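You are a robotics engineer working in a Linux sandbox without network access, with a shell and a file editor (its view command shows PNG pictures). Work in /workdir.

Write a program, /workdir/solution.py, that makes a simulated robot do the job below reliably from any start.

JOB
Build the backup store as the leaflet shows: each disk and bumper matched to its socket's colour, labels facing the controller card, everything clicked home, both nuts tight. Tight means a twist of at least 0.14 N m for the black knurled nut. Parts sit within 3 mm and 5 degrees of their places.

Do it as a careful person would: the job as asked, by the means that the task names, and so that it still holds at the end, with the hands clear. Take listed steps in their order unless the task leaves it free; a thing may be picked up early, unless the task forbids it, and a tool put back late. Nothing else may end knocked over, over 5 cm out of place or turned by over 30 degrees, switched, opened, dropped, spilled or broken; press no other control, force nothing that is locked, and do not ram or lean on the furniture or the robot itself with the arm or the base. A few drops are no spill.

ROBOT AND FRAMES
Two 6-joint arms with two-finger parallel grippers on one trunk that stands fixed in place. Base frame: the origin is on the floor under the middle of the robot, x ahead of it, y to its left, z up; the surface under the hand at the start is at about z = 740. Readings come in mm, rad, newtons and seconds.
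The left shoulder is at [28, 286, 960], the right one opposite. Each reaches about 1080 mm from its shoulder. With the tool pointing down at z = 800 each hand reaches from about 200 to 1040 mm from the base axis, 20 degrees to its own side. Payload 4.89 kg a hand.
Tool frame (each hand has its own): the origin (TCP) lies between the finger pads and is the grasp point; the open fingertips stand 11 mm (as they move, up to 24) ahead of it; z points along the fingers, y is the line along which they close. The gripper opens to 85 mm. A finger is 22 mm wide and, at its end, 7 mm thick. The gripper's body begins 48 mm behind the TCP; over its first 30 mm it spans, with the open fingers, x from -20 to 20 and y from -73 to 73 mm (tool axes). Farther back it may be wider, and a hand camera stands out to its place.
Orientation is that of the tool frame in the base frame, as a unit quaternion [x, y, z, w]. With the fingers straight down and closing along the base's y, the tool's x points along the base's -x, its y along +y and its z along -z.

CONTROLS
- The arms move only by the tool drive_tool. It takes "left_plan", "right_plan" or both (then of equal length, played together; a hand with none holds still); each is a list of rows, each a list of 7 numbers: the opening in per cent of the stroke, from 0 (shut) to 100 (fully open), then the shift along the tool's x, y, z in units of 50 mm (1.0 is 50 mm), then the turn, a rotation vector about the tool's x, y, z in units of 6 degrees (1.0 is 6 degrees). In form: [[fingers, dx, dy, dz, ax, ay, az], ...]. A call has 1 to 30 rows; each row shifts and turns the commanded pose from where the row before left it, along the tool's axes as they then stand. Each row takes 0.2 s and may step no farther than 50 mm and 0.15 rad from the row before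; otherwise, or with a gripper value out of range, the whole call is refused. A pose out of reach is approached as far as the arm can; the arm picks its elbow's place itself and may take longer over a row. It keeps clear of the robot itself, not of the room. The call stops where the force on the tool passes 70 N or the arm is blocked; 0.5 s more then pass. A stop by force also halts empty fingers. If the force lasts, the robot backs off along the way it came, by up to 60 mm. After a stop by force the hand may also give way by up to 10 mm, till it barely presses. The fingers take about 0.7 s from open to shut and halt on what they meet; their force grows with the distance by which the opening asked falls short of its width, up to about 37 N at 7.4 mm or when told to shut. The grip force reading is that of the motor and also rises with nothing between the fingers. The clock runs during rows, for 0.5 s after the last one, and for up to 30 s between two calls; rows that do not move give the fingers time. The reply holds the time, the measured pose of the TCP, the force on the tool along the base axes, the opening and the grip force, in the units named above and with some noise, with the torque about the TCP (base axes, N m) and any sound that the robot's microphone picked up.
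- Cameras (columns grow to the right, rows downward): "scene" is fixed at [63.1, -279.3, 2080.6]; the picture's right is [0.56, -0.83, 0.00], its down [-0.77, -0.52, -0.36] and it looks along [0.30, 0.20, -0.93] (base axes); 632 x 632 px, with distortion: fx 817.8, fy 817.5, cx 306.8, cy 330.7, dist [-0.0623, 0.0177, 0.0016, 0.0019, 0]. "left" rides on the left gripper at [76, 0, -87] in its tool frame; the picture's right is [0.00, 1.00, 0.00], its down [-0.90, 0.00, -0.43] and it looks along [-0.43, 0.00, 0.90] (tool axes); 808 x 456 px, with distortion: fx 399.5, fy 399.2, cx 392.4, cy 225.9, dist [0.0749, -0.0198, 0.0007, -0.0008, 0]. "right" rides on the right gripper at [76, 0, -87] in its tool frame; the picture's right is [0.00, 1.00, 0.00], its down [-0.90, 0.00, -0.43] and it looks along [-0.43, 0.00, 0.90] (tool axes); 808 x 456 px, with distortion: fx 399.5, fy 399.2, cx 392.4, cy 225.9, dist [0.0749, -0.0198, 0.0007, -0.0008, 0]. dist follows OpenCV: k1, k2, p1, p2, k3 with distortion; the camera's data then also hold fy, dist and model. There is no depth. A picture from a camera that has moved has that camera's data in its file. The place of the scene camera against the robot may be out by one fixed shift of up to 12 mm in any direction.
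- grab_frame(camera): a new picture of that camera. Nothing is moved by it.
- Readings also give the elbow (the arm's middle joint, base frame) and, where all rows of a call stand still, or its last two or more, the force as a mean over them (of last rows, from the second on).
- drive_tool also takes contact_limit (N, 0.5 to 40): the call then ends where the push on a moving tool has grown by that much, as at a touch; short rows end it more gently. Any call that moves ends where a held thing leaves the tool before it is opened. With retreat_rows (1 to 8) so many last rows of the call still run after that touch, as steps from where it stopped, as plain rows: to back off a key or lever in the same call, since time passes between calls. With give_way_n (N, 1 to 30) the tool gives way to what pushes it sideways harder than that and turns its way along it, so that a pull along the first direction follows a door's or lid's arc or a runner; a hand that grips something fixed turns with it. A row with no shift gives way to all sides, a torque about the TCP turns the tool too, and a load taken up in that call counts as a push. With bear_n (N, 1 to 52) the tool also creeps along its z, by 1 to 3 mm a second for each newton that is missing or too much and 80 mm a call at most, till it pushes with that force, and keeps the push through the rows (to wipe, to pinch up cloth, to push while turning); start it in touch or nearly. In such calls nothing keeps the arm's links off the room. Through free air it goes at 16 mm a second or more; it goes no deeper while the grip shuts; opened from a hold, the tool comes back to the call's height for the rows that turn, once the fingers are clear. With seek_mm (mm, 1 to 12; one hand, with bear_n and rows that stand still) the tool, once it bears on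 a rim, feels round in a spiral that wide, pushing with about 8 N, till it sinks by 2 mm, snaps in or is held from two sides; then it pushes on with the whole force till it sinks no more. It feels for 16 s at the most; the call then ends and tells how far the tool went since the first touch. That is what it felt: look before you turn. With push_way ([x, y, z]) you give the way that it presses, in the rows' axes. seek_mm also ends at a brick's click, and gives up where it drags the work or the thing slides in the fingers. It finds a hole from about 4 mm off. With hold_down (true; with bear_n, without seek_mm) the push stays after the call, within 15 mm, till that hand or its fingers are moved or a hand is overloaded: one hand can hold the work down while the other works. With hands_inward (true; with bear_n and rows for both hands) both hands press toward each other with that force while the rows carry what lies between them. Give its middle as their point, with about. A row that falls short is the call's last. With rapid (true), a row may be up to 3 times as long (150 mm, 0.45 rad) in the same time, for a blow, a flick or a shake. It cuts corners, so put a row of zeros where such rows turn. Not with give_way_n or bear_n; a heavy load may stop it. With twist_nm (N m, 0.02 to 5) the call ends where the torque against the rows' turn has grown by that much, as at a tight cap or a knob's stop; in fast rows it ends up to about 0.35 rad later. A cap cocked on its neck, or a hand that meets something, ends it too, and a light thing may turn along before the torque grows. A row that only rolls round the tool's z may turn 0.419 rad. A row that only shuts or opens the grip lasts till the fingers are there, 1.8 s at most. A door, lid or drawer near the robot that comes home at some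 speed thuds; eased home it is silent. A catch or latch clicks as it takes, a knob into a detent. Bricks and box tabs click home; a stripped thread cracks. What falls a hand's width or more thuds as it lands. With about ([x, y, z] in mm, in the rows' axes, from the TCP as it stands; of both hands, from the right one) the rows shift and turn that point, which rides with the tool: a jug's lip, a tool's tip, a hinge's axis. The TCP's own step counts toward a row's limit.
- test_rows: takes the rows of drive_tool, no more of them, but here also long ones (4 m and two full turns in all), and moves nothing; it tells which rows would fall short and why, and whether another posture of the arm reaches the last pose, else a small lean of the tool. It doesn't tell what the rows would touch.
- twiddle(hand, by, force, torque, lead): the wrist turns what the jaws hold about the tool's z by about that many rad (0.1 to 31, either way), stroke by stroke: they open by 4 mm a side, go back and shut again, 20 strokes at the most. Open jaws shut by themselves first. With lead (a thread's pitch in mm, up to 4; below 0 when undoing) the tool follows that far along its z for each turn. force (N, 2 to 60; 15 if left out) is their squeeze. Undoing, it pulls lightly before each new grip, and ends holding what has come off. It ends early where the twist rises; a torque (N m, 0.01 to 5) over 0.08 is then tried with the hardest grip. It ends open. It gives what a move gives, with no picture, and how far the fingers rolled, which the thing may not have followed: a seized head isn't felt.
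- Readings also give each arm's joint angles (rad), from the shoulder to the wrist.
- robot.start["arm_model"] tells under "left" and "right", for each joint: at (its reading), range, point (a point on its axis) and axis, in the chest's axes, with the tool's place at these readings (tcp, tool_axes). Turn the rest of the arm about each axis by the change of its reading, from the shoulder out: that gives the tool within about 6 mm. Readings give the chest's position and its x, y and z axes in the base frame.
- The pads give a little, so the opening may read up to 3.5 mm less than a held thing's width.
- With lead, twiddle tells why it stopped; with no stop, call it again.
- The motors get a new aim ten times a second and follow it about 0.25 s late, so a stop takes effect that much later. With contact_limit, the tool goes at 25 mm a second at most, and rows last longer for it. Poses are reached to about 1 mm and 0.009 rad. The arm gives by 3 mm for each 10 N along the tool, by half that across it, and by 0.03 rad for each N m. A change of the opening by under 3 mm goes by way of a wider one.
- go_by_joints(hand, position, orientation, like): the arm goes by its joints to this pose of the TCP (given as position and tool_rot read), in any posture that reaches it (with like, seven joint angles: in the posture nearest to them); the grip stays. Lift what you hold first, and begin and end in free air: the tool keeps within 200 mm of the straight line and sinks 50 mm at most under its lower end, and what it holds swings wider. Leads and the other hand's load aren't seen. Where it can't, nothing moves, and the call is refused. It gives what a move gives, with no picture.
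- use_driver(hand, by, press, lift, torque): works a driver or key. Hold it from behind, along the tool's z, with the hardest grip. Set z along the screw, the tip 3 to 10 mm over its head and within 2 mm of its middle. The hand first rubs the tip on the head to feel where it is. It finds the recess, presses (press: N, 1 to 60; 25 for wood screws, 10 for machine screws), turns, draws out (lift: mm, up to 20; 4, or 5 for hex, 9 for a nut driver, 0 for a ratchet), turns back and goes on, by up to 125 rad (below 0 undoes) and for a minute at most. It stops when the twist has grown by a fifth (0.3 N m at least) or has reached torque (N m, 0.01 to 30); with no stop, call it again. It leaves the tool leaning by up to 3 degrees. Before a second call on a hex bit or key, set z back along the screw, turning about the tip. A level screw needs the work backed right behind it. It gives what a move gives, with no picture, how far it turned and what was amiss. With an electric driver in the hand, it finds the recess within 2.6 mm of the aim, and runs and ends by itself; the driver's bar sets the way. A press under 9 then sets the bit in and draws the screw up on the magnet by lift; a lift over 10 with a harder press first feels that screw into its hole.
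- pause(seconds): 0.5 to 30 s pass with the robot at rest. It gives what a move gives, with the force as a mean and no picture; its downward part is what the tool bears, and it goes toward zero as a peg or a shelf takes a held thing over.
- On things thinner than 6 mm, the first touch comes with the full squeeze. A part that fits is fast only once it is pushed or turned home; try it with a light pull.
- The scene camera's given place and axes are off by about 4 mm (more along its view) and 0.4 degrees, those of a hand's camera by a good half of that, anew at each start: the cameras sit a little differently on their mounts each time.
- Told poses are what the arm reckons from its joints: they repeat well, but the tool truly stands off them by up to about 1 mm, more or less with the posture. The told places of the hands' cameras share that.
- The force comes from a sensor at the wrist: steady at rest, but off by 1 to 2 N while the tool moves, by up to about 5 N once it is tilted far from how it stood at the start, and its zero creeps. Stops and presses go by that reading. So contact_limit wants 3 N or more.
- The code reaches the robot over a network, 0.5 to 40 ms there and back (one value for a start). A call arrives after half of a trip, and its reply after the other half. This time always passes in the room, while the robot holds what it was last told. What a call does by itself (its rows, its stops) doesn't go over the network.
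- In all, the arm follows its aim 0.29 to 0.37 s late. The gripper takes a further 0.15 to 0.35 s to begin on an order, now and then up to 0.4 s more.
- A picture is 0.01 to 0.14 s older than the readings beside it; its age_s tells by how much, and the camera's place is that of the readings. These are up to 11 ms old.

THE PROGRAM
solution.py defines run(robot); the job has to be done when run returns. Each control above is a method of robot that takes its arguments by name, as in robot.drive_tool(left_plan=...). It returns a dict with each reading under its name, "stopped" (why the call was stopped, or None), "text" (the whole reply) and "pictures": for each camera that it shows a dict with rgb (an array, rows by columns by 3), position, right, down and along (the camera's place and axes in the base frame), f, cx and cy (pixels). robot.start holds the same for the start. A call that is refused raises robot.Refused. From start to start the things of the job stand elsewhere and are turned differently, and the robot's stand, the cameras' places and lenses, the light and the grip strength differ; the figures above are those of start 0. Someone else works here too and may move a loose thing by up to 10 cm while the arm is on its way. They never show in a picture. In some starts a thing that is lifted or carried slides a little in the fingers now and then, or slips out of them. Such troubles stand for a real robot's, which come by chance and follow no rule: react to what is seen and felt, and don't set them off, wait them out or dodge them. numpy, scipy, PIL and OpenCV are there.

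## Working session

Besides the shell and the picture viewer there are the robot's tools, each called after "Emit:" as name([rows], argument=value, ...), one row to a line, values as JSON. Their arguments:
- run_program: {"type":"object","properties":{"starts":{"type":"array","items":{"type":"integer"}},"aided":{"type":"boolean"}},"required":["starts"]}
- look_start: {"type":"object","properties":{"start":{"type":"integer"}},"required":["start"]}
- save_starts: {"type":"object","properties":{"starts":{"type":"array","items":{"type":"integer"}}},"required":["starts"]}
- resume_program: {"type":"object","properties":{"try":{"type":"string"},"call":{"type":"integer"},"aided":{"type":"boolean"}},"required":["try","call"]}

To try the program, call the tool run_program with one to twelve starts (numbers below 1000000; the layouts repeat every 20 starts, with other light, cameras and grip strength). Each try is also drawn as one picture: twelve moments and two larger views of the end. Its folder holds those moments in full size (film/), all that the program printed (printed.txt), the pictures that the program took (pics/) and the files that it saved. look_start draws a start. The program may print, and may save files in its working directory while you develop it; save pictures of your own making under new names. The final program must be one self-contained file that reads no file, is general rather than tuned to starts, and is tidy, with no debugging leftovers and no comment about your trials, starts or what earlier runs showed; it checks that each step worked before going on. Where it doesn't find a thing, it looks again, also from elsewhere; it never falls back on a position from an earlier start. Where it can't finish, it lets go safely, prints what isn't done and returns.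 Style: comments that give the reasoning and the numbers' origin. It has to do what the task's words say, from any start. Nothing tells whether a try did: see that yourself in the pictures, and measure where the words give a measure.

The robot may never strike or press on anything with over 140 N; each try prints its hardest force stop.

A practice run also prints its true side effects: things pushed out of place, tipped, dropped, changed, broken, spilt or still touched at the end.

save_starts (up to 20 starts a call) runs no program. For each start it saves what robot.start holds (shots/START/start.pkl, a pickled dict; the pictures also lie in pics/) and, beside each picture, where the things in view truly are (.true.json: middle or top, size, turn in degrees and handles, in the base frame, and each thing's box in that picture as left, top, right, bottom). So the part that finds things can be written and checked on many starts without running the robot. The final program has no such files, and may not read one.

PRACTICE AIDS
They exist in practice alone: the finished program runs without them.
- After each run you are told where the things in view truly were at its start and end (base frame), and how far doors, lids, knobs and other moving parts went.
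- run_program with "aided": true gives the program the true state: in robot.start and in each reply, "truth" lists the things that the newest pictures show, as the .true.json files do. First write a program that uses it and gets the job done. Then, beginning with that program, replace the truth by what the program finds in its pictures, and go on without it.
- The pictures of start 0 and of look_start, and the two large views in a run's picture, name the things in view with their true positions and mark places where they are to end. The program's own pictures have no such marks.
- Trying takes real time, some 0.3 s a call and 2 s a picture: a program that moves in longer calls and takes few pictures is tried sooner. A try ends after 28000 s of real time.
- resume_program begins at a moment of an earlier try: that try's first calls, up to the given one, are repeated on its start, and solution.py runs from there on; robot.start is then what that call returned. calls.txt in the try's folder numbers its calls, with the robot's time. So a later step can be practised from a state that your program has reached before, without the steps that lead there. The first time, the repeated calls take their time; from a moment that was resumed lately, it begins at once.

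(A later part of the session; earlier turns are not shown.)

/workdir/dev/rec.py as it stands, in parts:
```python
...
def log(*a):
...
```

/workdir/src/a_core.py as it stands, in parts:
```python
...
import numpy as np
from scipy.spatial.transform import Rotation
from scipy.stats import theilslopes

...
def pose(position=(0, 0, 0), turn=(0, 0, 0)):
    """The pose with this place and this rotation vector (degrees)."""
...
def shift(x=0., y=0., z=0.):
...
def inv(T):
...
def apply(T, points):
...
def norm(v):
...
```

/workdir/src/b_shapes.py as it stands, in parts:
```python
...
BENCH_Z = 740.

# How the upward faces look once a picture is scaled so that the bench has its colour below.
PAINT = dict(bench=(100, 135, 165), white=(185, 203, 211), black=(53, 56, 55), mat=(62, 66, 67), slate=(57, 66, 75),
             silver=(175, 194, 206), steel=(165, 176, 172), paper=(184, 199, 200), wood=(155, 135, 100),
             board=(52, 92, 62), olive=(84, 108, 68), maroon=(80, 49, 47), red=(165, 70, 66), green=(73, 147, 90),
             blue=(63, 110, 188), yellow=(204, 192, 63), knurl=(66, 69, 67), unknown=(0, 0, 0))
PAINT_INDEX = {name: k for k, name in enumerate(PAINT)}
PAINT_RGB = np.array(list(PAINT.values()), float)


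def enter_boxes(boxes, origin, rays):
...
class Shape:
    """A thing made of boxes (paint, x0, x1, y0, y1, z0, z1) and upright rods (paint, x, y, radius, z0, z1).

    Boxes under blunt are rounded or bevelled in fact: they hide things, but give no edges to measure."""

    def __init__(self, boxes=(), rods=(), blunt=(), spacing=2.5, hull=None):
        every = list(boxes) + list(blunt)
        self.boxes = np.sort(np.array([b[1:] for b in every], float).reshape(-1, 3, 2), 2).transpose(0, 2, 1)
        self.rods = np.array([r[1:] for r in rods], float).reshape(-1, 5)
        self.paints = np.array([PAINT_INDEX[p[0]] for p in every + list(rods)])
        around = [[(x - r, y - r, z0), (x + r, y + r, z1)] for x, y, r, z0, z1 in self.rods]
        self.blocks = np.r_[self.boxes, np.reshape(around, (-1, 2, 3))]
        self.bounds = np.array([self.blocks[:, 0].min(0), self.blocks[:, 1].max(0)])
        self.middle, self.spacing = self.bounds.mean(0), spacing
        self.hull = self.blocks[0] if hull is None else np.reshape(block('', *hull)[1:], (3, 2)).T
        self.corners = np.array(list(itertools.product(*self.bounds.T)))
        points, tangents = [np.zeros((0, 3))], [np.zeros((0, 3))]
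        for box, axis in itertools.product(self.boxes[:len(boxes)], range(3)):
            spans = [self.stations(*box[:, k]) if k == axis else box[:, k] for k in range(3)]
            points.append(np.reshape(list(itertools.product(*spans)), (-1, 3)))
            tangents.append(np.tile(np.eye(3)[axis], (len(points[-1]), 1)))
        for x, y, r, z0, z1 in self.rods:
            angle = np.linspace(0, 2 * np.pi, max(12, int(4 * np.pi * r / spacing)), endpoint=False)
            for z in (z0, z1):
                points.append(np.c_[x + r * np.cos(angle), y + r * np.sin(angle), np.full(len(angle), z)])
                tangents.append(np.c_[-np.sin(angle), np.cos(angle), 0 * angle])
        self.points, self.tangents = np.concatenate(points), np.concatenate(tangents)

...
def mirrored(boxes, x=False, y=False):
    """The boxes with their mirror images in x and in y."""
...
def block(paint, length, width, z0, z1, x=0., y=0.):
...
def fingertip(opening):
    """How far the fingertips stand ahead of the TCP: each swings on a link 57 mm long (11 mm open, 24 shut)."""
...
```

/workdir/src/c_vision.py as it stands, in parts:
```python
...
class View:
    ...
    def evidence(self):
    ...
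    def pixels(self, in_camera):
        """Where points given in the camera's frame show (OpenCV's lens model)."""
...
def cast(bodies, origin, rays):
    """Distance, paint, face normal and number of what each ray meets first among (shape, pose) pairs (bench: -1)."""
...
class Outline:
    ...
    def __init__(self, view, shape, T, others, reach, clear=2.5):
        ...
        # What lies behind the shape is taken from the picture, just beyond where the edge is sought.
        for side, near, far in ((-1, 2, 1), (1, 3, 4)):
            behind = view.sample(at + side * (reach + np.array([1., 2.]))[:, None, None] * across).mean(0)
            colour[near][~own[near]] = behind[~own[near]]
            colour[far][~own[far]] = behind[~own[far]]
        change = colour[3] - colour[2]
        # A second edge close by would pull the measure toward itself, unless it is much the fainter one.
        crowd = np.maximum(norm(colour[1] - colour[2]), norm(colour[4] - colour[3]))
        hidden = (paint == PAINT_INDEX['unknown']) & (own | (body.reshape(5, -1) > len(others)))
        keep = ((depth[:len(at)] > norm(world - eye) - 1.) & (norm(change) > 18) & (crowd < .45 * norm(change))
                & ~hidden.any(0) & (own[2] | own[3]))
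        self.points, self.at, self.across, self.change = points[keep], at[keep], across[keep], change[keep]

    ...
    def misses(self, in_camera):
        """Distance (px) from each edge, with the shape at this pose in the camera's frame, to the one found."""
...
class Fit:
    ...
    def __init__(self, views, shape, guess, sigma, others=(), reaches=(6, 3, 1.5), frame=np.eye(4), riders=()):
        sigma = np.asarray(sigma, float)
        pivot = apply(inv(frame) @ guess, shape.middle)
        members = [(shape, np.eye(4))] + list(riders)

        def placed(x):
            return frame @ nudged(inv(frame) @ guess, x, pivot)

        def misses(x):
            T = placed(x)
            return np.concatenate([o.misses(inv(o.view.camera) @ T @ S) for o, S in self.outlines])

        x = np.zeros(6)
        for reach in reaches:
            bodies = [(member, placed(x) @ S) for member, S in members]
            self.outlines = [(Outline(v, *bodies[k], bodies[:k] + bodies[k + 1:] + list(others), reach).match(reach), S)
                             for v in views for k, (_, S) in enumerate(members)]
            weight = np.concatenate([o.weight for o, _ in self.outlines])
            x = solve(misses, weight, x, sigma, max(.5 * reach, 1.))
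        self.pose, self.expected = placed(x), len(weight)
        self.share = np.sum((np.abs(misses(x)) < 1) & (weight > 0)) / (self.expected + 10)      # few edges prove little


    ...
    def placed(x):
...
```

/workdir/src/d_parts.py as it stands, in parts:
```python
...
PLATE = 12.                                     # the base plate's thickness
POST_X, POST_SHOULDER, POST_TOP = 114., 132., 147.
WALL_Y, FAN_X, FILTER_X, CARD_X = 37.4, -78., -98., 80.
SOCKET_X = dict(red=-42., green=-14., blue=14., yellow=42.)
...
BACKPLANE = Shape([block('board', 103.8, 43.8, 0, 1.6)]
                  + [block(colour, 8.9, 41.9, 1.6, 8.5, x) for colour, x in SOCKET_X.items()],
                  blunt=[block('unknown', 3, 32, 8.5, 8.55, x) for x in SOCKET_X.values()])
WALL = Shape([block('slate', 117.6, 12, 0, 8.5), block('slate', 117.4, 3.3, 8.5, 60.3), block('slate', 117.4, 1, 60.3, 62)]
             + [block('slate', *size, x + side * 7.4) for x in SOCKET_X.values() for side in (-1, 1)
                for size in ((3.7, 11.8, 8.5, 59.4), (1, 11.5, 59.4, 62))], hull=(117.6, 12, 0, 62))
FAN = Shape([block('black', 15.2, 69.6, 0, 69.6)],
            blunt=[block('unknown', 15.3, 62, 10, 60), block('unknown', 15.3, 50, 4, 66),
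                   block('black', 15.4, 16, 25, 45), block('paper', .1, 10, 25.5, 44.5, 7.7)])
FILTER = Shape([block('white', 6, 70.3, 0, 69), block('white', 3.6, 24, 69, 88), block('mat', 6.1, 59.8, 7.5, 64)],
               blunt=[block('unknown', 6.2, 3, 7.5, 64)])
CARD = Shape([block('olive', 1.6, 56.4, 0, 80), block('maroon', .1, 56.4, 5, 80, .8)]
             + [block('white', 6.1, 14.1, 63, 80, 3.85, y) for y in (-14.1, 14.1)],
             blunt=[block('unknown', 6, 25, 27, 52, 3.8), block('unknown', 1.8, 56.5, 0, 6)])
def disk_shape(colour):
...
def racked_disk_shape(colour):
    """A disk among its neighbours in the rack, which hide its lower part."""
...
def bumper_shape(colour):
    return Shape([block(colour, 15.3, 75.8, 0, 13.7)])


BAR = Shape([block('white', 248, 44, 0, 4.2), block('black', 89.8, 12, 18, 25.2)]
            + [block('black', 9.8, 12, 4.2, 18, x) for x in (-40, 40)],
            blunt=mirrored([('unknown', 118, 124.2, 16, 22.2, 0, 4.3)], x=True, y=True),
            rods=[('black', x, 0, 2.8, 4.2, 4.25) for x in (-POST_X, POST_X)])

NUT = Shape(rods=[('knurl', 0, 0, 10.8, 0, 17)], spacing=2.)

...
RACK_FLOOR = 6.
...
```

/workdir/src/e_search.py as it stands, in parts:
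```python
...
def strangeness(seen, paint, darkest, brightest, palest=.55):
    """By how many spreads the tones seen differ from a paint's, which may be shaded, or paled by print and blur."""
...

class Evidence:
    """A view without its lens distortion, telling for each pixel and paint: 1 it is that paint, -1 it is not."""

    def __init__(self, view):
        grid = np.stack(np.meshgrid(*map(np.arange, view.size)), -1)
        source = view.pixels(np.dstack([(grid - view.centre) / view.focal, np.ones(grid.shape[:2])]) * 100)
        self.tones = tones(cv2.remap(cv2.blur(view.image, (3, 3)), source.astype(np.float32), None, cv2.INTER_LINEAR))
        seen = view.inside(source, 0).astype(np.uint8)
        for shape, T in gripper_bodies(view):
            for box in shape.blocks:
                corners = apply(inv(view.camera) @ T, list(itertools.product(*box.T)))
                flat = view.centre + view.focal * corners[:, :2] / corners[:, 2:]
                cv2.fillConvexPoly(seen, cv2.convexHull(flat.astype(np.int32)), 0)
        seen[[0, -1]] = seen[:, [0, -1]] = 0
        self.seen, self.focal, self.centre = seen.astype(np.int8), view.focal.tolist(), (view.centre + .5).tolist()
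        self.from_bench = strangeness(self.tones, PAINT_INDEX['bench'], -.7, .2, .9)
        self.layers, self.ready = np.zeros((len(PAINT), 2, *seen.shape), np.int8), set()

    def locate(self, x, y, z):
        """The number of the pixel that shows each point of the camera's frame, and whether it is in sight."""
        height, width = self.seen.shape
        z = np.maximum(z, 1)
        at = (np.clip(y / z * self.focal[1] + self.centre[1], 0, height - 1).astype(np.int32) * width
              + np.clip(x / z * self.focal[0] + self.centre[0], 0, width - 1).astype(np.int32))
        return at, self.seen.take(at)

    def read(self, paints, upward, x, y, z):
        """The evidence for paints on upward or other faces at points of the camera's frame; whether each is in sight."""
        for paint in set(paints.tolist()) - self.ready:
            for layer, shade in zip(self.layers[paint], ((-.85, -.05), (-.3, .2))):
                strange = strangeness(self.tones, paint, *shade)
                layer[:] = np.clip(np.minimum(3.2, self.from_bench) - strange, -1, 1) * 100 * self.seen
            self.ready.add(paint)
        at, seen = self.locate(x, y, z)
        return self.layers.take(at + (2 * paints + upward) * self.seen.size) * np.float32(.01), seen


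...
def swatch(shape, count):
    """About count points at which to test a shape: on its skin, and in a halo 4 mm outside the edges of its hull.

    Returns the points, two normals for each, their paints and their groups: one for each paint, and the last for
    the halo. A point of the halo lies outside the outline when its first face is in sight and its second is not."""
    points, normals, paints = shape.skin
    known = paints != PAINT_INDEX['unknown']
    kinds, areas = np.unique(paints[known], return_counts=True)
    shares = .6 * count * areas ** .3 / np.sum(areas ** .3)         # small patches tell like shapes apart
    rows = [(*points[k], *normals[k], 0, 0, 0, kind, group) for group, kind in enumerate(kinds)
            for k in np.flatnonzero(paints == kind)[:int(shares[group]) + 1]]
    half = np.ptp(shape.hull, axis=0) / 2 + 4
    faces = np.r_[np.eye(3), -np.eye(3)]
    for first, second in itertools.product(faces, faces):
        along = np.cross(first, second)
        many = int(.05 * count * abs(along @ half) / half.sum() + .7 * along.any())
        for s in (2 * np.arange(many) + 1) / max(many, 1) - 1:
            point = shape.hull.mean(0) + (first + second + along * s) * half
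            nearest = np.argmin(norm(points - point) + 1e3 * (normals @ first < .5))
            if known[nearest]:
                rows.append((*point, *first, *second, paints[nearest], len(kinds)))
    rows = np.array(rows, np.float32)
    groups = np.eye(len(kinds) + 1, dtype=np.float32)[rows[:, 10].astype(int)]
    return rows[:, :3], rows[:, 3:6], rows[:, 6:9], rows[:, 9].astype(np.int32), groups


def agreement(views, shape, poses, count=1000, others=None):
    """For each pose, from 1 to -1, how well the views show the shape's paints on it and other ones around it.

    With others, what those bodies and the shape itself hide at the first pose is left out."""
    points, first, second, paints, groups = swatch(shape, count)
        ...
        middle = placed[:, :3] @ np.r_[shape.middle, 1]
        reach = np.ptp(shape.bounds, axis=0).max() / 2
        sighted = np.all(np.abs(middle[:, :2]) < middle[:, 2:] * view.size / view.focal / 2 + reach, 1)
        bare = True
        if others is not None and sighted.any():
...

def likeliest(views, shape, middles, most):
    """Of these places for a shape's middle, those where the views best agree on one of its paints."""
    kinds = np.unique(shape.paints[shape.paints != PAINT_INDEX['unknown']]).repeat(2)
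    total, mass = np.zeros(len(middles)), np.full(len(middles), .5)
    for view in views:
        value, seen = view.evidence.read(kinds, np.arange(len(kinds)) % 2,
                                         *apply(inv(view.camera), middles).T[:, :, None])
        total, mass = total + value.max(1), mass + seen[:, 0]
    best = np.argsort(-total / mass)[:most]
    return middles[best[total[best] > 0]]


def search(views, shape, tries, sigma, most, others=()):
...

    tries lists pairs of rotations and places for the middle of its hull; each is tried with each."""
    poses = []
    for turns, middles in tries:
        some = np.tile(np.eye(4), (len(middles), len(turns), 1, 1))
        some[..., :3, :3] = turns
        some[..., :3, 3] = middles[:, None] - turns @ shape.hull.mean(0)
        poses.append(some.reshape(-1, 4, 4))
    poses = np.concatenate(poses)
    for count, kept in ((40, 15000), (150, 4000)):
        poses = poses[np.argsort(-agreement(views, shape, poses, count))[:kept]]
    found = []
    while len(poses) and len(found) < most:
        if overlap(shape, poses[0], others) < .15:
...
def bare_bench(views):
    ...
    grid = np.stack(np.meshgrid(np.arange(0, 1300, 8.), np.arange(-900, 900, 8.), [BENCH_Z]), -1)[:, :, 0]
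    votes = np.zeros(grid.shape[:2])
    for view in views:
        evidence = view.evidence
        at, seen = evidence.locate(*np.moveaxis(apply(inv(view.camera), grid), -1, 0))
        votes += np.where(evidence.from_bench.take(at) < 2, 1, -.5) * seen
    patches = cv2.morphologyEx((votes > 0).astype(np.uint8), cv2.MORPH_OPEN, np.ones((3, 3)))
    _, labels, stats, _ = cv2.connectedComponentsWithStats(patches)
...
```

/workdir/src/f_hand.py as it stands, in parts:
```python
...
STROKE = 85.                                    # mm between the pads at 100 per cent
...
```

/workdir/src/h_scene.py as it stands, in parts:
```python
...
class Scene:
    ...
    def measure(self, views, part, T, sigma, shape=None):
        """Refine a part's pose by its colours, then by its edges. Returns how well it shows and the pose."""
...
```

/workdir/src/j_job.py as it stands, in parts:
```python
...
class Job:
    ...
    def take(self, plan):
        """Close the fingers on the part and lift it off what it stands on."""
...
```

```bash
cd /workdir && cp -r src src_old3 && python3 - <<'E'
import re
def sub(f,a,b,n=1):
    s=open('src/'+f).read(); assert s.count(a)>=1,(f,a); open('src/'+f,'w').write(s.replace(a,b) if n==0 else s.replace(a,b,n))
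sub('a_core.py',"from scipy.spatial.transform import Rotation\n","from scipy import ndimage\nfrom scipy.spatial import KDTree\nfrom scipy.spatial.transform import Rotation\n")
sub('b_shapes.py',"""# How the upward faces look once a picture is scaled so that the bench has its colour below.
""","""# How the upward faces look once a picture is scaled so that the bench has its colour below.
# The last two are never searched for: one stands for any colour, and how dark a hollow looks depends on the light.
""")
sub('b_shapes.py',"unknown=(0, 0, 0))","unknown=(0, 0, 0), hollow=(15, 15, 15))")
sub('b_shapes.py',"PAINT_RGB = np.array(list(PAINT.values()), float)\n","PAINT_RGB = np.array(list(PAINT.values()), float)\nUNKNOWN = PAINT_INDEX['unknown']\n")
sub('b_shapes.py',"""        self.bounds = np.array([self.blocks[:, 0].min(0), self.blocks[:, 1].max(0)])
        self.middle, self.spacing = self.bounds.mean(0), spacing
        self.hull = self.blocks[0] if hull is None else np.reshape(block('', *hull)[1:], (3, 2)).T
""","""        self.hull = self.blocks[0] if hull is None else np.reshape(block('', *hull)[1:], (3, 2)).T
        self.bounds = np.array([end(np.r_[self.hull, self.blocks.reshape(-1, 3)], 0) for end in (np.min, np.max)])
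        self.middle, self.length, self.spacing = self.bounds.mean(0), np.ptp(self.bounds, axis=0).max(), spacing
""")
sub('b_shapes.py',"""    Boxes under blunt are rounded or bevelled in fact: they hide things, but give no edges to measure.\"\"\"""",
"""    Boxes under blunt are rounded or bevelled in fact: they hide things, but give no edges to measure.
    hull (length, width, z0, z1) is the box that makes most of its outline, if that is not the first one.\"\"\"""")
sub('c_vision.py',"(paint == PAINT_INDEX['unknown'])","(paint == UNKNOWN)")
sub('c_vision.py',"""        self.pose, self.expected = placed(x), len(weight)
        self.share = np.sum((np.abs(misses(x)) < 1) & (weight > 0)) / (self.expected + 10)      # few edges prove little
""","""        self.pose, self.expected, self.found = placed(x), len(weight), np.sum((np.abs(misses(x)) < 1) & (weight > 0))
        self.share = self.found / (self.expected + 10)          # few edges prove little
""")
sub('d_parts.py',"""    return Shape([block(colour, 15.3, 75.8, 0, 13.7)])
""","""    \"\"\"A cap, and under it a skirt round the pocket that takes the disk. Its rounded edges show inside its hull.\"\"\"
    return Shape([block(colour, 15.3, 75.9, 6, 13.1), block('hollow', 10.4, 71, 5.9, 6)]
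                 + mirrored([(colour, 5.2, 7.4, -37.9, 37.9, .9, 6)], x=True)
                 + mirrored([(colour, -5.2, 5.2, 35.5, 37.9, .9, 6)], y=True), hull=(15.3, 75.8, 0, 13.7))
""")
sub('d_parts.py',"NUT = Shape(rods=[('knurl', 0, 0, 10.8, 0, 17)], spacing=2.)",
"""NUT = Shape(rods=[('knurl', 0, 0, 10.8, 5.3, 17), ('knurl', 0, 0, 6, 0, 5.3), ('hollow', 0, 0, 2.6, 16, 17.02)],
            spacing=2.)""")
sub('e_search.py','''class Evidence:
    """A view without its lens distortion, telling for each pixel and paint: 1 it is that paint, -1 it is not."""

    def __init__(self, view):
''','''class Evidence:
    """A view without its lens distortion, telling for each pixel and paint: 1 it is that paint, -1 it is not.

    A colour that the bench or one of the known bodies accounts for tells nothing, nor does what those hide."""

    def __init__(self, view, bodies=()):
''')
sub('e_search.py','''        self.from_bench = strangeness(self.tones, PAINT_INDEX['bench'], -.7, .2, .9)
        self.layers, self.ready = np.zeros((len(PAINT), 2, *seen.shape), np.int8), set()
''','''        self.layers, self.ready = np.zeros((UNKNOWN, 2, *seen.shape), np.int8), set()
        self.unexplained, self.depth = strangeness(self.tones, PAINT_INDEX['bench'], -.7, .2, .9), None
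        if bodies:
            self.explain(view, bodies, source[1::3, 1::3])

    def explain(self, view, bodies, pixels):
        """Draw the bodies through a coarse grid of pixels; each counts a step wider, and hides a step less."""
        def spread(values, how):
            coarse = how(values.reshape(pixels.shape[:2]).astype(np.float32), np.ones((3, 3)))
            return cv2.resize(coarse, self.seen.shape[::-1], interpolation=cv2.INTER_NEAREST)

        rays = view.rays(pixels)
        depth, paints, _, body = cast(bodies, view.camera[:3, 3], rays)
        self.depth = spread(np.where(body < 0, 1e4, depth * (rays @ view.camera[:3, 2]) + 4), cv2.dilate)
        for paint in np.unique(paints[body >= 0]):
            strange = strangeness(self.tones, paint, -.85, .2) if paint < UNKNOWN else 1.5
            self.unexplained = np.where(spread(paints == paint, cv2.dilate), np.minimum(self.unexplained, strange),
                                        self.unexplained)
''')
sub('e_search.py',"        return at, self.seen.take(at)\n","        return at, self.seen.take(at) * (self.depth is None or z < self.depth.take(at))\n")
sub('e_search.py',"np.minimum(3.2, self.from_bench) - strange, -1, 1) * 100 * self.seen","np.minimum(3.2, self.unexplained) - strange, -1, 1) * 100")
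sub('e_search.py',"* self.seen.size) * np.float32(.01), seen","* self.seen.size) * seen * np.float32(.01), seen")
sub('e_search.py',"known = paints != PAINT_INDEX['unknown']","known = paints < UNKNOWN")
sub('e_search.py',"""        reach = np.ptp(shape.bounds, axis=0).max() / 2
        sighted = np.all(np.abs(middle[:, :2]) < middle[:, 2:] * view.size / view.focal / 2 + reach, 1)
""","""        sighted = np.all(np.abs(middle[:, :2]) < middle[:, 2:] * view.size / view.focal / 2 + shape.length / 2, 1)
""")
sub('e_search.py','''def likeliest(views, shape, middles, most):
    """Of these places for a shape's middle, those where the views best agree on one of its paints."""
    kinds = np.unique(shape.paints[shape.paints != PAINT_INDEX['unknown']]).repeat(2)
    total, mass = np.zeros(len(middles)), np.full(len(middles), .5)
    for view in views:
        value, seen = view.evidence.read(kinds, np.arange(len(kinds)) % 2,
                                         *apply(inv(view.camera), middles).T[:, :, None])
        total, mass = total + value.max(1), mass + seen[:, 0]
    best = np.argsort(-total / mass)[:most]
    return middles[best[total[best] > 0]]
''','''def votes(views, shape, places):
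    """For each place, from 1 to -1, how well the views agree that it has one of the shape's paints."""
    kinds = np.unique(shape.paints[shape.paints < UNKNOWN]).repeat(2)
    total, mass = np.zeros(len(places)), np.full(len(places), .5)
    for view in views:
        value, seen = view.evidence.read(kinds, np.arange(len(kinds)) % 2,
                                         *apply(inv(view.camera), places).T[:, :, None].astype(np.float32))
        total, mass = total + value.max(1), mass + seen[:, 0]
    return total / mass
''')
sub('e_search.py','''    poses = []
    for turns, middles in tries:
        some = np.tile(np.eye(4), (len(middles), len(turns), 1, 1))
        some[..., :3, :3] = turns
        some[..., :3, 3] = middles[:, None] - turns @ shape.hull.mean(0)
        poses.append(some.reshape(-1, 4, 4))
    poses = np.concatenate(poses)
    for count, kept in ((40, 15000), (150, 4000)):
        poses = poses[np.argsort(-agreement(views, shape, poses, count))[:kept]]
    found = []
''','''    def sift(poses, count, kept):
        return poses[np.argsort(-agreement(views, shape, poses, count))[:kept]]

    poses, found = [], []
    for turns, middles in tries:
        some = np.tile(np.eye(4), (len(middles), len(turns), 1, 1))
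        some[..., :3, :3] = turns
        some[..., :3, 3] = middles[:, None] - turns @ shape.hull.mean(0)
        poses.append(sift(some.reshape(-1, 4, 4), 40, 15000))
    poses = sift(np.concatenate(poses), 150, 4000)
''')
sub('e_search.py','''    votes = np.zeros(grid.shape[:2])
''','''    tally = np.zeros(grid.shape[:2])
''')
sub('e_search.py',"votes += np.where(evidence.from_bench.take(at)","tally += np.where(evidence.unexplained.take(at)")
sub('e_search.py',"(votes > 0).astype","(tally > 0).astype")
E
cat > src/g_holds.py <<'E'


# ------------------------------------------------------------------ holds

def surface(boxes, spacing):
    """Points on the faces of boxes (x0, x1, y0, y1, z0, z1)."""
    points = []
    for box in np.reshape(boxes, (-1, 3, 2)):
        grid = np.array(list(itertools.product(*[np.linspace(a, b, int(np.ceil(abs(b - a) / spacing)) + 1)
                                                 for a, b in box])))
        points.append(grid[np.isclose(grid[:, :, None], box).any((1, 2))])
    return np.concatenate(points)


@functools.cache
def gripper_points(width, opening):
    """Points on the room that the gripper takes between these two openings, in the tool's frame.

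    All but the pads is drawn 3 mm larger than it is, and the pads end 1.5 mm short of what they hold."""
    inner, outer, tip = width / 2 + 1.5, opening / 2, fingertip(width)
    wide = max(outer + 33, 64)
    side = np.r_[surface([-11, 11, inner, outer + 7, tip - 34, tip], 5.5),
                 surface([-11, 11, outer + 7, outer + 16, tip - 34, fingertip(opening) - 10], 7),
                 surface([-22, 22, inner, outer + 30, -45, tip - 34], 8)]
    behind = np.r_[surface([-23, 23, -wide, wide, -78, -45], 9), surface([-42, 42, -45, 45, -170, -78], 15),
                   surface([55, 100, -28, 28, -115, -70], 12)]          # the body, the wrist and the camera
    return np.r_[side, side * [1, -1, 1], behind]


def clearance(points, bodies, enough=15.):
    """The least distance from points to the bench and to bodies, as far as it is under enough."""
    least = min(enough, points[:, 2].min() - BENCH_Z)
    for shape, T in bodies:
        if least < 0:
            break
        own = apply(inv(T), points)
        own = own[np.all((own > shape.bounds[0] - enough) & (own < shape.bounds[1] + enough), 1)]
        if len(own):
            least = min(least, shape.distance(own).min())
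    return least


@dataclasses.dataclass
class Hold:
    """A way to hold a part: the tool's pose in the part's frame and the width held.

    pinch is the middle of what the pads cover, in the tool's frame; cost tells how poor a hold it is."""
    tool: np.ndarray
    width: float
    pinch: np.ndarray
    cost: float

    def opening(self, margin):
        return min(self.width + 2 * margin, STROKE)

    def points(self, margin):
        return gripper_points(self.width, self.opening(margin))


def tip_places(box, axis, axes, face):
    """Where the fingertips may end, as (x, z) along the tool's axes, on a face given by points in those axes."""
    near, far = face[:, 2].min(), face[:, 2].max()
    places = [(face[face[:, 2] <= near + depth, 0].mean(), near + depth) for depth in (28, 22, 17, 14, 11.5, 9, 6, 4)
              if near + depth < far + 11]
    # On a part that lies flat a slanting finger has only its lower corner to use, which must stay off the bench.
    for floor, along in itertools.permutations({0, 1, 2} - {axis}):
        down, onward = axes[floor, 2], axes[along, 2]
        if np.ptp(box[floor]) < 16 and .3 < abs(down) < .95:
            for distance in (5, 11, np.ptp(box[along]) / 2):
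                corner = box.mean(1)
                corner[floor] += np.sign(down) * (np.ptp(box[floor]) / 2 - 1.5)
                corner[along] += np.sign(onward) * (distance - np.ptp(box[along]) / 2)
                x, _, z = corner @ axes
                places.append((x - 11 * np.sign(down * axes[floor, 0]), z))
    return places


def holds_across(axis, box, cost=0.):
    """Holds on a box (x0, x1, y0, y1, z0, z1) of a part, closing along one axis, from all round and at several depths."""
    box = np.reshape(box, (3, 2)).astype(float)
    closing, first, width = np.eye(3)[axis], np.eye(3)[1 if axis == 2 else 2], np.ptp(box[axis])
    points = np.array(list(itertools.product(*[[box[k].mean()] if k == axis else np.linspace(*box[k], 40)
                                               for k in range(3)])))
    narrow, long = np.sort(np.delete(np.ptp(box, axis=1), axis))
    holds = []
    for angle, sign in itertools.product(range(0, 360, 15), (1, -1)):
        along = -pose(turn=angle * closing)[:3, :3] @ first
        axes = np.array([np.cross(sign * closing, along), sign * closing, along]).T
        face = points @ axes
        for x, z in tip_places(box, axis, axes, face):
            covered = face[(np.abs(face[:, 0] - x) <= 11) & (face[:, 2] <= z) & (face[:, 2] > z - 34)]
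            if len(covered):
                tcp, tool = np.array([x, face[0, 1], z - fingertip(width)]), np.eye(4)
                tool[:3, :3], tool[:3, 3] = axes, axes @ tcp
                # The longer the stretch that the pads cover, the farther the part may slide before it is lost;
                # the farther they are from the line of the push, the sooner it swings.
                stretch = len(covered) / len(face) * narrow * long / min(narrow, 22)
                lever = norm((axes @ covered.mean(0) - box.mean(1))[:2])
                holds.append(Hold(tool, width, covered.mean(0) - tcp, cost + np.log(28 / stretch) + lever / 15))
    return holds


@dataclasses.dataclass(eq=False)
class Part:
    """A piece of the store: how it looks, how it may be held, where it belongs and where it is."""
    name: str
    shape: Shape
    foot: tuple                 # the place of its foot on the base
    rim: float                  # its guides begin this far above that
    holds: list
    stand: float = 0.           # the height at which it waits at first
    waiting: Shape = None       # how it looks there, if much of it is hidden
    turns: tuple = (0, 180)     # the turns about its z that leave it the same
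    clicks: bool = True
    thread: float = 0.          # this last stretch of its way is not pushed but screwed
    stances: tuple = ((0, 0, 0), (0, 90, 0), (0, -90, 0))       # how it may be put down for a new hold, best first
    pose: np.ndarray = None     # None while it is not known, and in the hand
    last: np.ndarray = None     # where it was last known to be
    seated: bool = False

    @property
    def seat(self):
        return shift(*self.foot)

    @property
    def middle(self):
        return apply(self.pose, self.shape.middle)

    def lose(self):
        self.pose, self.last = None, self.pose


def parts_in_order():
    """The parts in the order of the leaflet's steps. Holds after the first are for a part that has fallen."""
    colours = ('yellow', 'blue', 'green', 'red')
    # The backplane is held by its two middle sockets: beside the board there is no room between the guides.
    backplane = holds_across(0, (-18.5, 18.5, -21, 21, 1.6, 8.5)) + holds_across(1, (-52, 52, -21.9, 21.9, 0, 8.5), 2)
    wall = holds_across(1, (-9, 9, -5.9, 5.9, 8.5, 62)) + holds_across(2, (-58, 58, -5.9, 5.9, 0, 62), 1)
    fan = [hold for axis in (1, 2) for hold in holds_across(axis, (-7.6, 7.6, -34.8, 34.8, 0, 69.6), axis - 1)]
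    mesh = holds_across(1, (-1.8, 1.8, -12, 12, 69, 88)) + holds_across(1, (-3, 3, -35.15, 35.15, 0, 69), 1)
    card = holds_across(1, (-.8, .8, -28.2, 28.2, 6, 80)) + holds_across(1, (-.8, 6.9, -21.15, 21.15, 63, 80), 1)
    disk = [hold for axis in (1, 0) for hold in holds_across(axis, (-4.8, 4.8, -35.15, 35.15, 0, 99.5), 1 - axis)]
    bumper = [hold for axis in (1, 0) for hold in holds_across(axis, (-7.6, 7.6, -37.9, 37.9, 0, 13.7), 2 - 2 * axis)]
    bar = holds_across(1, (-30, 30, -6, 6, 18, 25.2)) + [
        hold for axis in (1, 2) for hold in holds_across(axis, (-30, 30, -22, 22, 0, 4.2), axis)]
    nut = holds_across(1, (-3, 3, -10.8, 10.8, 5.3, 17))
    # The backplane and the bar stand on no edge; from the slanting stances they tip over to lie upright.
    return [
        Part('backplane', BACKPLANE, (0, 0, 14), 3, backplane, stand=10, turns=(0,),
             stances=((0, 0, 0), (0, 70, 0), (0, -70, 0))),
        *[Part('wall', WALL, (0, y, PLATE), 5.3, wall) for y in (WALL_Y, -WALL_Y)],
        Part('fan', FAN, (FAN_X, 0, PLATE), 12.6, fan, RACK_FLOOR, turns=(0,), clicks=False),
        Part('filter', FILTER, (FILTER_X, 0, PLATE), 12.6, mesh, RACK_FLOOR, clicks=False),
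        Part('card', CARD, (CARD_X, 0, 10.8), 10, card, RACK_FLOOR, turns=(0,), stances=((0, -90, 0),)),
        *[Part(colour + ' disk', disk_shape(colour), (SOCKET_X[colour], 0, 23), 51, disk, RACK_FLOOR,
               racked_disk_shape(colour), turns=(0,)) for colour in colours],
        *[Part(colour + ' bumper', bumper_shape(colour), (SOCKET_X[colour], 0, 117), 6, bumper) for colour in colours],
        Part('bar', BAR, (0, 0, 131.5), POST_TOP - 131.5, bar, clicks=False,
             stances=((0, 0, 0), (30, 0, 0), (-30, 0, 0))),
        *[Part('nut', NUT, (x, 0, 135.5), POST_TOP - 135.5, nut, turns=tuple(range(0, 360, 45)), clicks=False,
               thread=4.5, stances=((0, 0, 0), (0, 90, 0))) for x in (-POST_X, POST_X)]]
E
```

```text
(no output)
```

```bash
cd /workdir && grep -h -E 'fingers rolled' runs/00[78]_*/log.txt | cut -c1-250 | sed -n 1,14p; grep -h -E 'fingers rolled' runs/00[78]_*/log.txt | sed 's/.*stopped/stopped/' | grep ^stopped | sort | uniq -c;  grep -h -B3 -A8 '== nut' runs/008_start2/log.txt | cut -c1-200 | tail -5; grep -h 'it sank\|seek\|spiral\|felt' runs/0*/log.txt | sed 's/.*stopped in row [0-9]* ([a-z]* hand)//' | sort | uniq -c
```

```text
 800 r 458.7,-3.3,912.3 h-122 e-0.4,-1.3,0.0/-1.1,0.2,120.2 F-1,-1,0 M0.13,-0.11,0.00 w31.7 q0 fingers rolled: 17.802 | strokes: 7
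 862 r 458.0,-3.8,911.0 h-123 e-0.7,-0.5,-1.3/-0.8,0.5,0.3 F-1,0,0 M0.04,-0.15,0.00 w31.7 q0 fingers rolled: 15.708 | strokes: 6
 885 r 458.5,-3.7,911.0 h-30 e-0.1,0.5,-0.0/0.4,0.2,-92.2 F-1,-0,0 M0.10,-0.21,0.00 w31.7 q0 fingers rolled: 1.414 | strokes: 3 | stopped: the twist at the wrist rose to the torque asked for
 1000 r 448.0,-238.3,917.6 h-143 e-5.4,3.4,1.5/-0.9,-0.1,140.3 F-1,-0,-0 M0.09,-0.12,0.00 w31.2 q0 fingers rolled: 18.151 | strokes: 7
 1061 r 448.3,-238.1,917.7 h-143 e0.3,0.2,0.1/0.1,0.1,0.4 F-1,-0,0 M0.07,-0.16,0.01 w31.2 q0 fingers rolled: 15.708 | strokes: 6
 1123 r 448.6,-237.9,917.8 h-143 e0.3,0.2,0.1/0.1,0.3,-0.1 F-1,-0,0 M0.07,-0.11,0.00 w31.2 q0 fingers rolled: 15.708 | strokes: 6
 732 r 477.2,145.5,905.0 h-111 e-0.2,-2.6,-1.0/0.6,-0.4,109.7 F1,-0,0 M0.07,0.17,0.01 w32.3 q0 fingers rolled: 17.628 | strokes: 7
 794 r 477.4,145.1,903.4 h-111 e0.2,-0.4,-1.6/1.1,0.4,-0.3 F1,-0,-0 M0.06,0.12,0.00 w33.2 q0 fingers rolled: 15.708 | strokes: 6
 831 r 477.2,145.3,903.6 h25 e0.0,-0.3,0.2/-0.2,-0.8,-136.0 F1,-0,-0 M0.05,0.25,0.03 w32.3 q0 fingers rolled: 4.625 | strokes: 4 | stopped: the twist at the wrist rose to the torque asked for
 734 r 467.9,64.3,910.7 h-109 e-1.0,-1.8,-1.9/0.4,-0.6,110.7 F-2,-0,0 M0.04,-0.23,0.01 w32.7 q0 fingers rolled: 17.628 | strokes: 7
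 795 r 468.0,64.4,910.5 h-109 e0.1,0.1,-0.2/0.5,-0.2,0.2 F-1,-1,0 M0.09,-0.18,0.00 w33.9 q0 fingers rolled: 15.708 | strokes: 6
 839 r 468.4,64.4,909.6 h19 e-0.3,0.3,-0.9/-0.2,-0.4,-128.6 F-2,-1,0 M0.08,-0.23,0.02 w33.6 q0 fingers rolled: 6.72 | strokes: 5 | stopped: the twist at the wrist rose to the torque asked for
 932 r 471.3,-164.0,912.3 h-140 e0.6,1.4,-0.9/0.8,-0.9,140.5 F-2,0,-0 M-0.03,-0.21,0.01 w32.7 q0 fingers rolled: 18.151 | strokes: 7
 992 r 470.9,-164.3,911.3 h-140 e-0.4,-0.3,-1.0/0.8,0.1,0.1 F-2,0,0 M-0.06,-0.22,0.02 w33.6 q0 fingers rolled: 15.708 | strokes: 6
     13 stopped: the twist at the wrist rose to the torque asked for
 852 r 614.3,-249.4,792.0 h-0 e-1.1,-0.3,-0.4/0.1,0.0,0.1 F-2,-1,1 M0.09,-0.27,0.01 w38.4 q0 
 854 r 614.5,-249.5,766.9 h0 e-0.9,-0.4,-0.5/0.1,0.1,0.1 F-2,-1,0 M0.08,-0.23,0.03 w38.4 q0 
 855 r 615.5,-249.0,768.1 h0 e-0.8,-0.3,0.2/0.2,0.2,0.3 F-2,-0,0 M0.02,-0.22,0.01 w38.4 q0 
 856 r 615.5,-249.0,766.8 h0 e-0.7,-0.2,-0.3/0.3,0.3,0.4 F-2,-0,0 M0.04,-0.24,0.01 w38.4 q0 
 857 r 615.5,-248.8,766.9 h0 e-0.7,-0.0,-0.3/0.1,0.1,0.2 F-2,-1,0 M0.08,-0.32,0.01 w21.9 q22 
      1    seek foot 10.0
      1    seek foot 10.7
      1    seek foot 11.7
      3    seek foot 11.8
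      1    seek foot 114.8
      1    seek foot 118.4
      1    seek foot 119.1
      3    seek foot 12.0
      4    seek foot 12.1
      2    seek foot 12.2
      2    seek foot 12.3
      1    seek foot 12.4
      1    seek foot 130.1
      1    seek foot 139.2
      1    seek foot 14.5
      1    seek foot 149.9
      1    seek foot 15.9
      1    seek foot 22.4
      1    seek foot 23.0
      1    seek foot 23.1
      1    seek foot 38.8
      1    seek foot 71.6
     10 : it sank and bears again, or is held from two sides
     21 : it sank and bears again, or is held from two sides; the commanded pose is now the measured one
```

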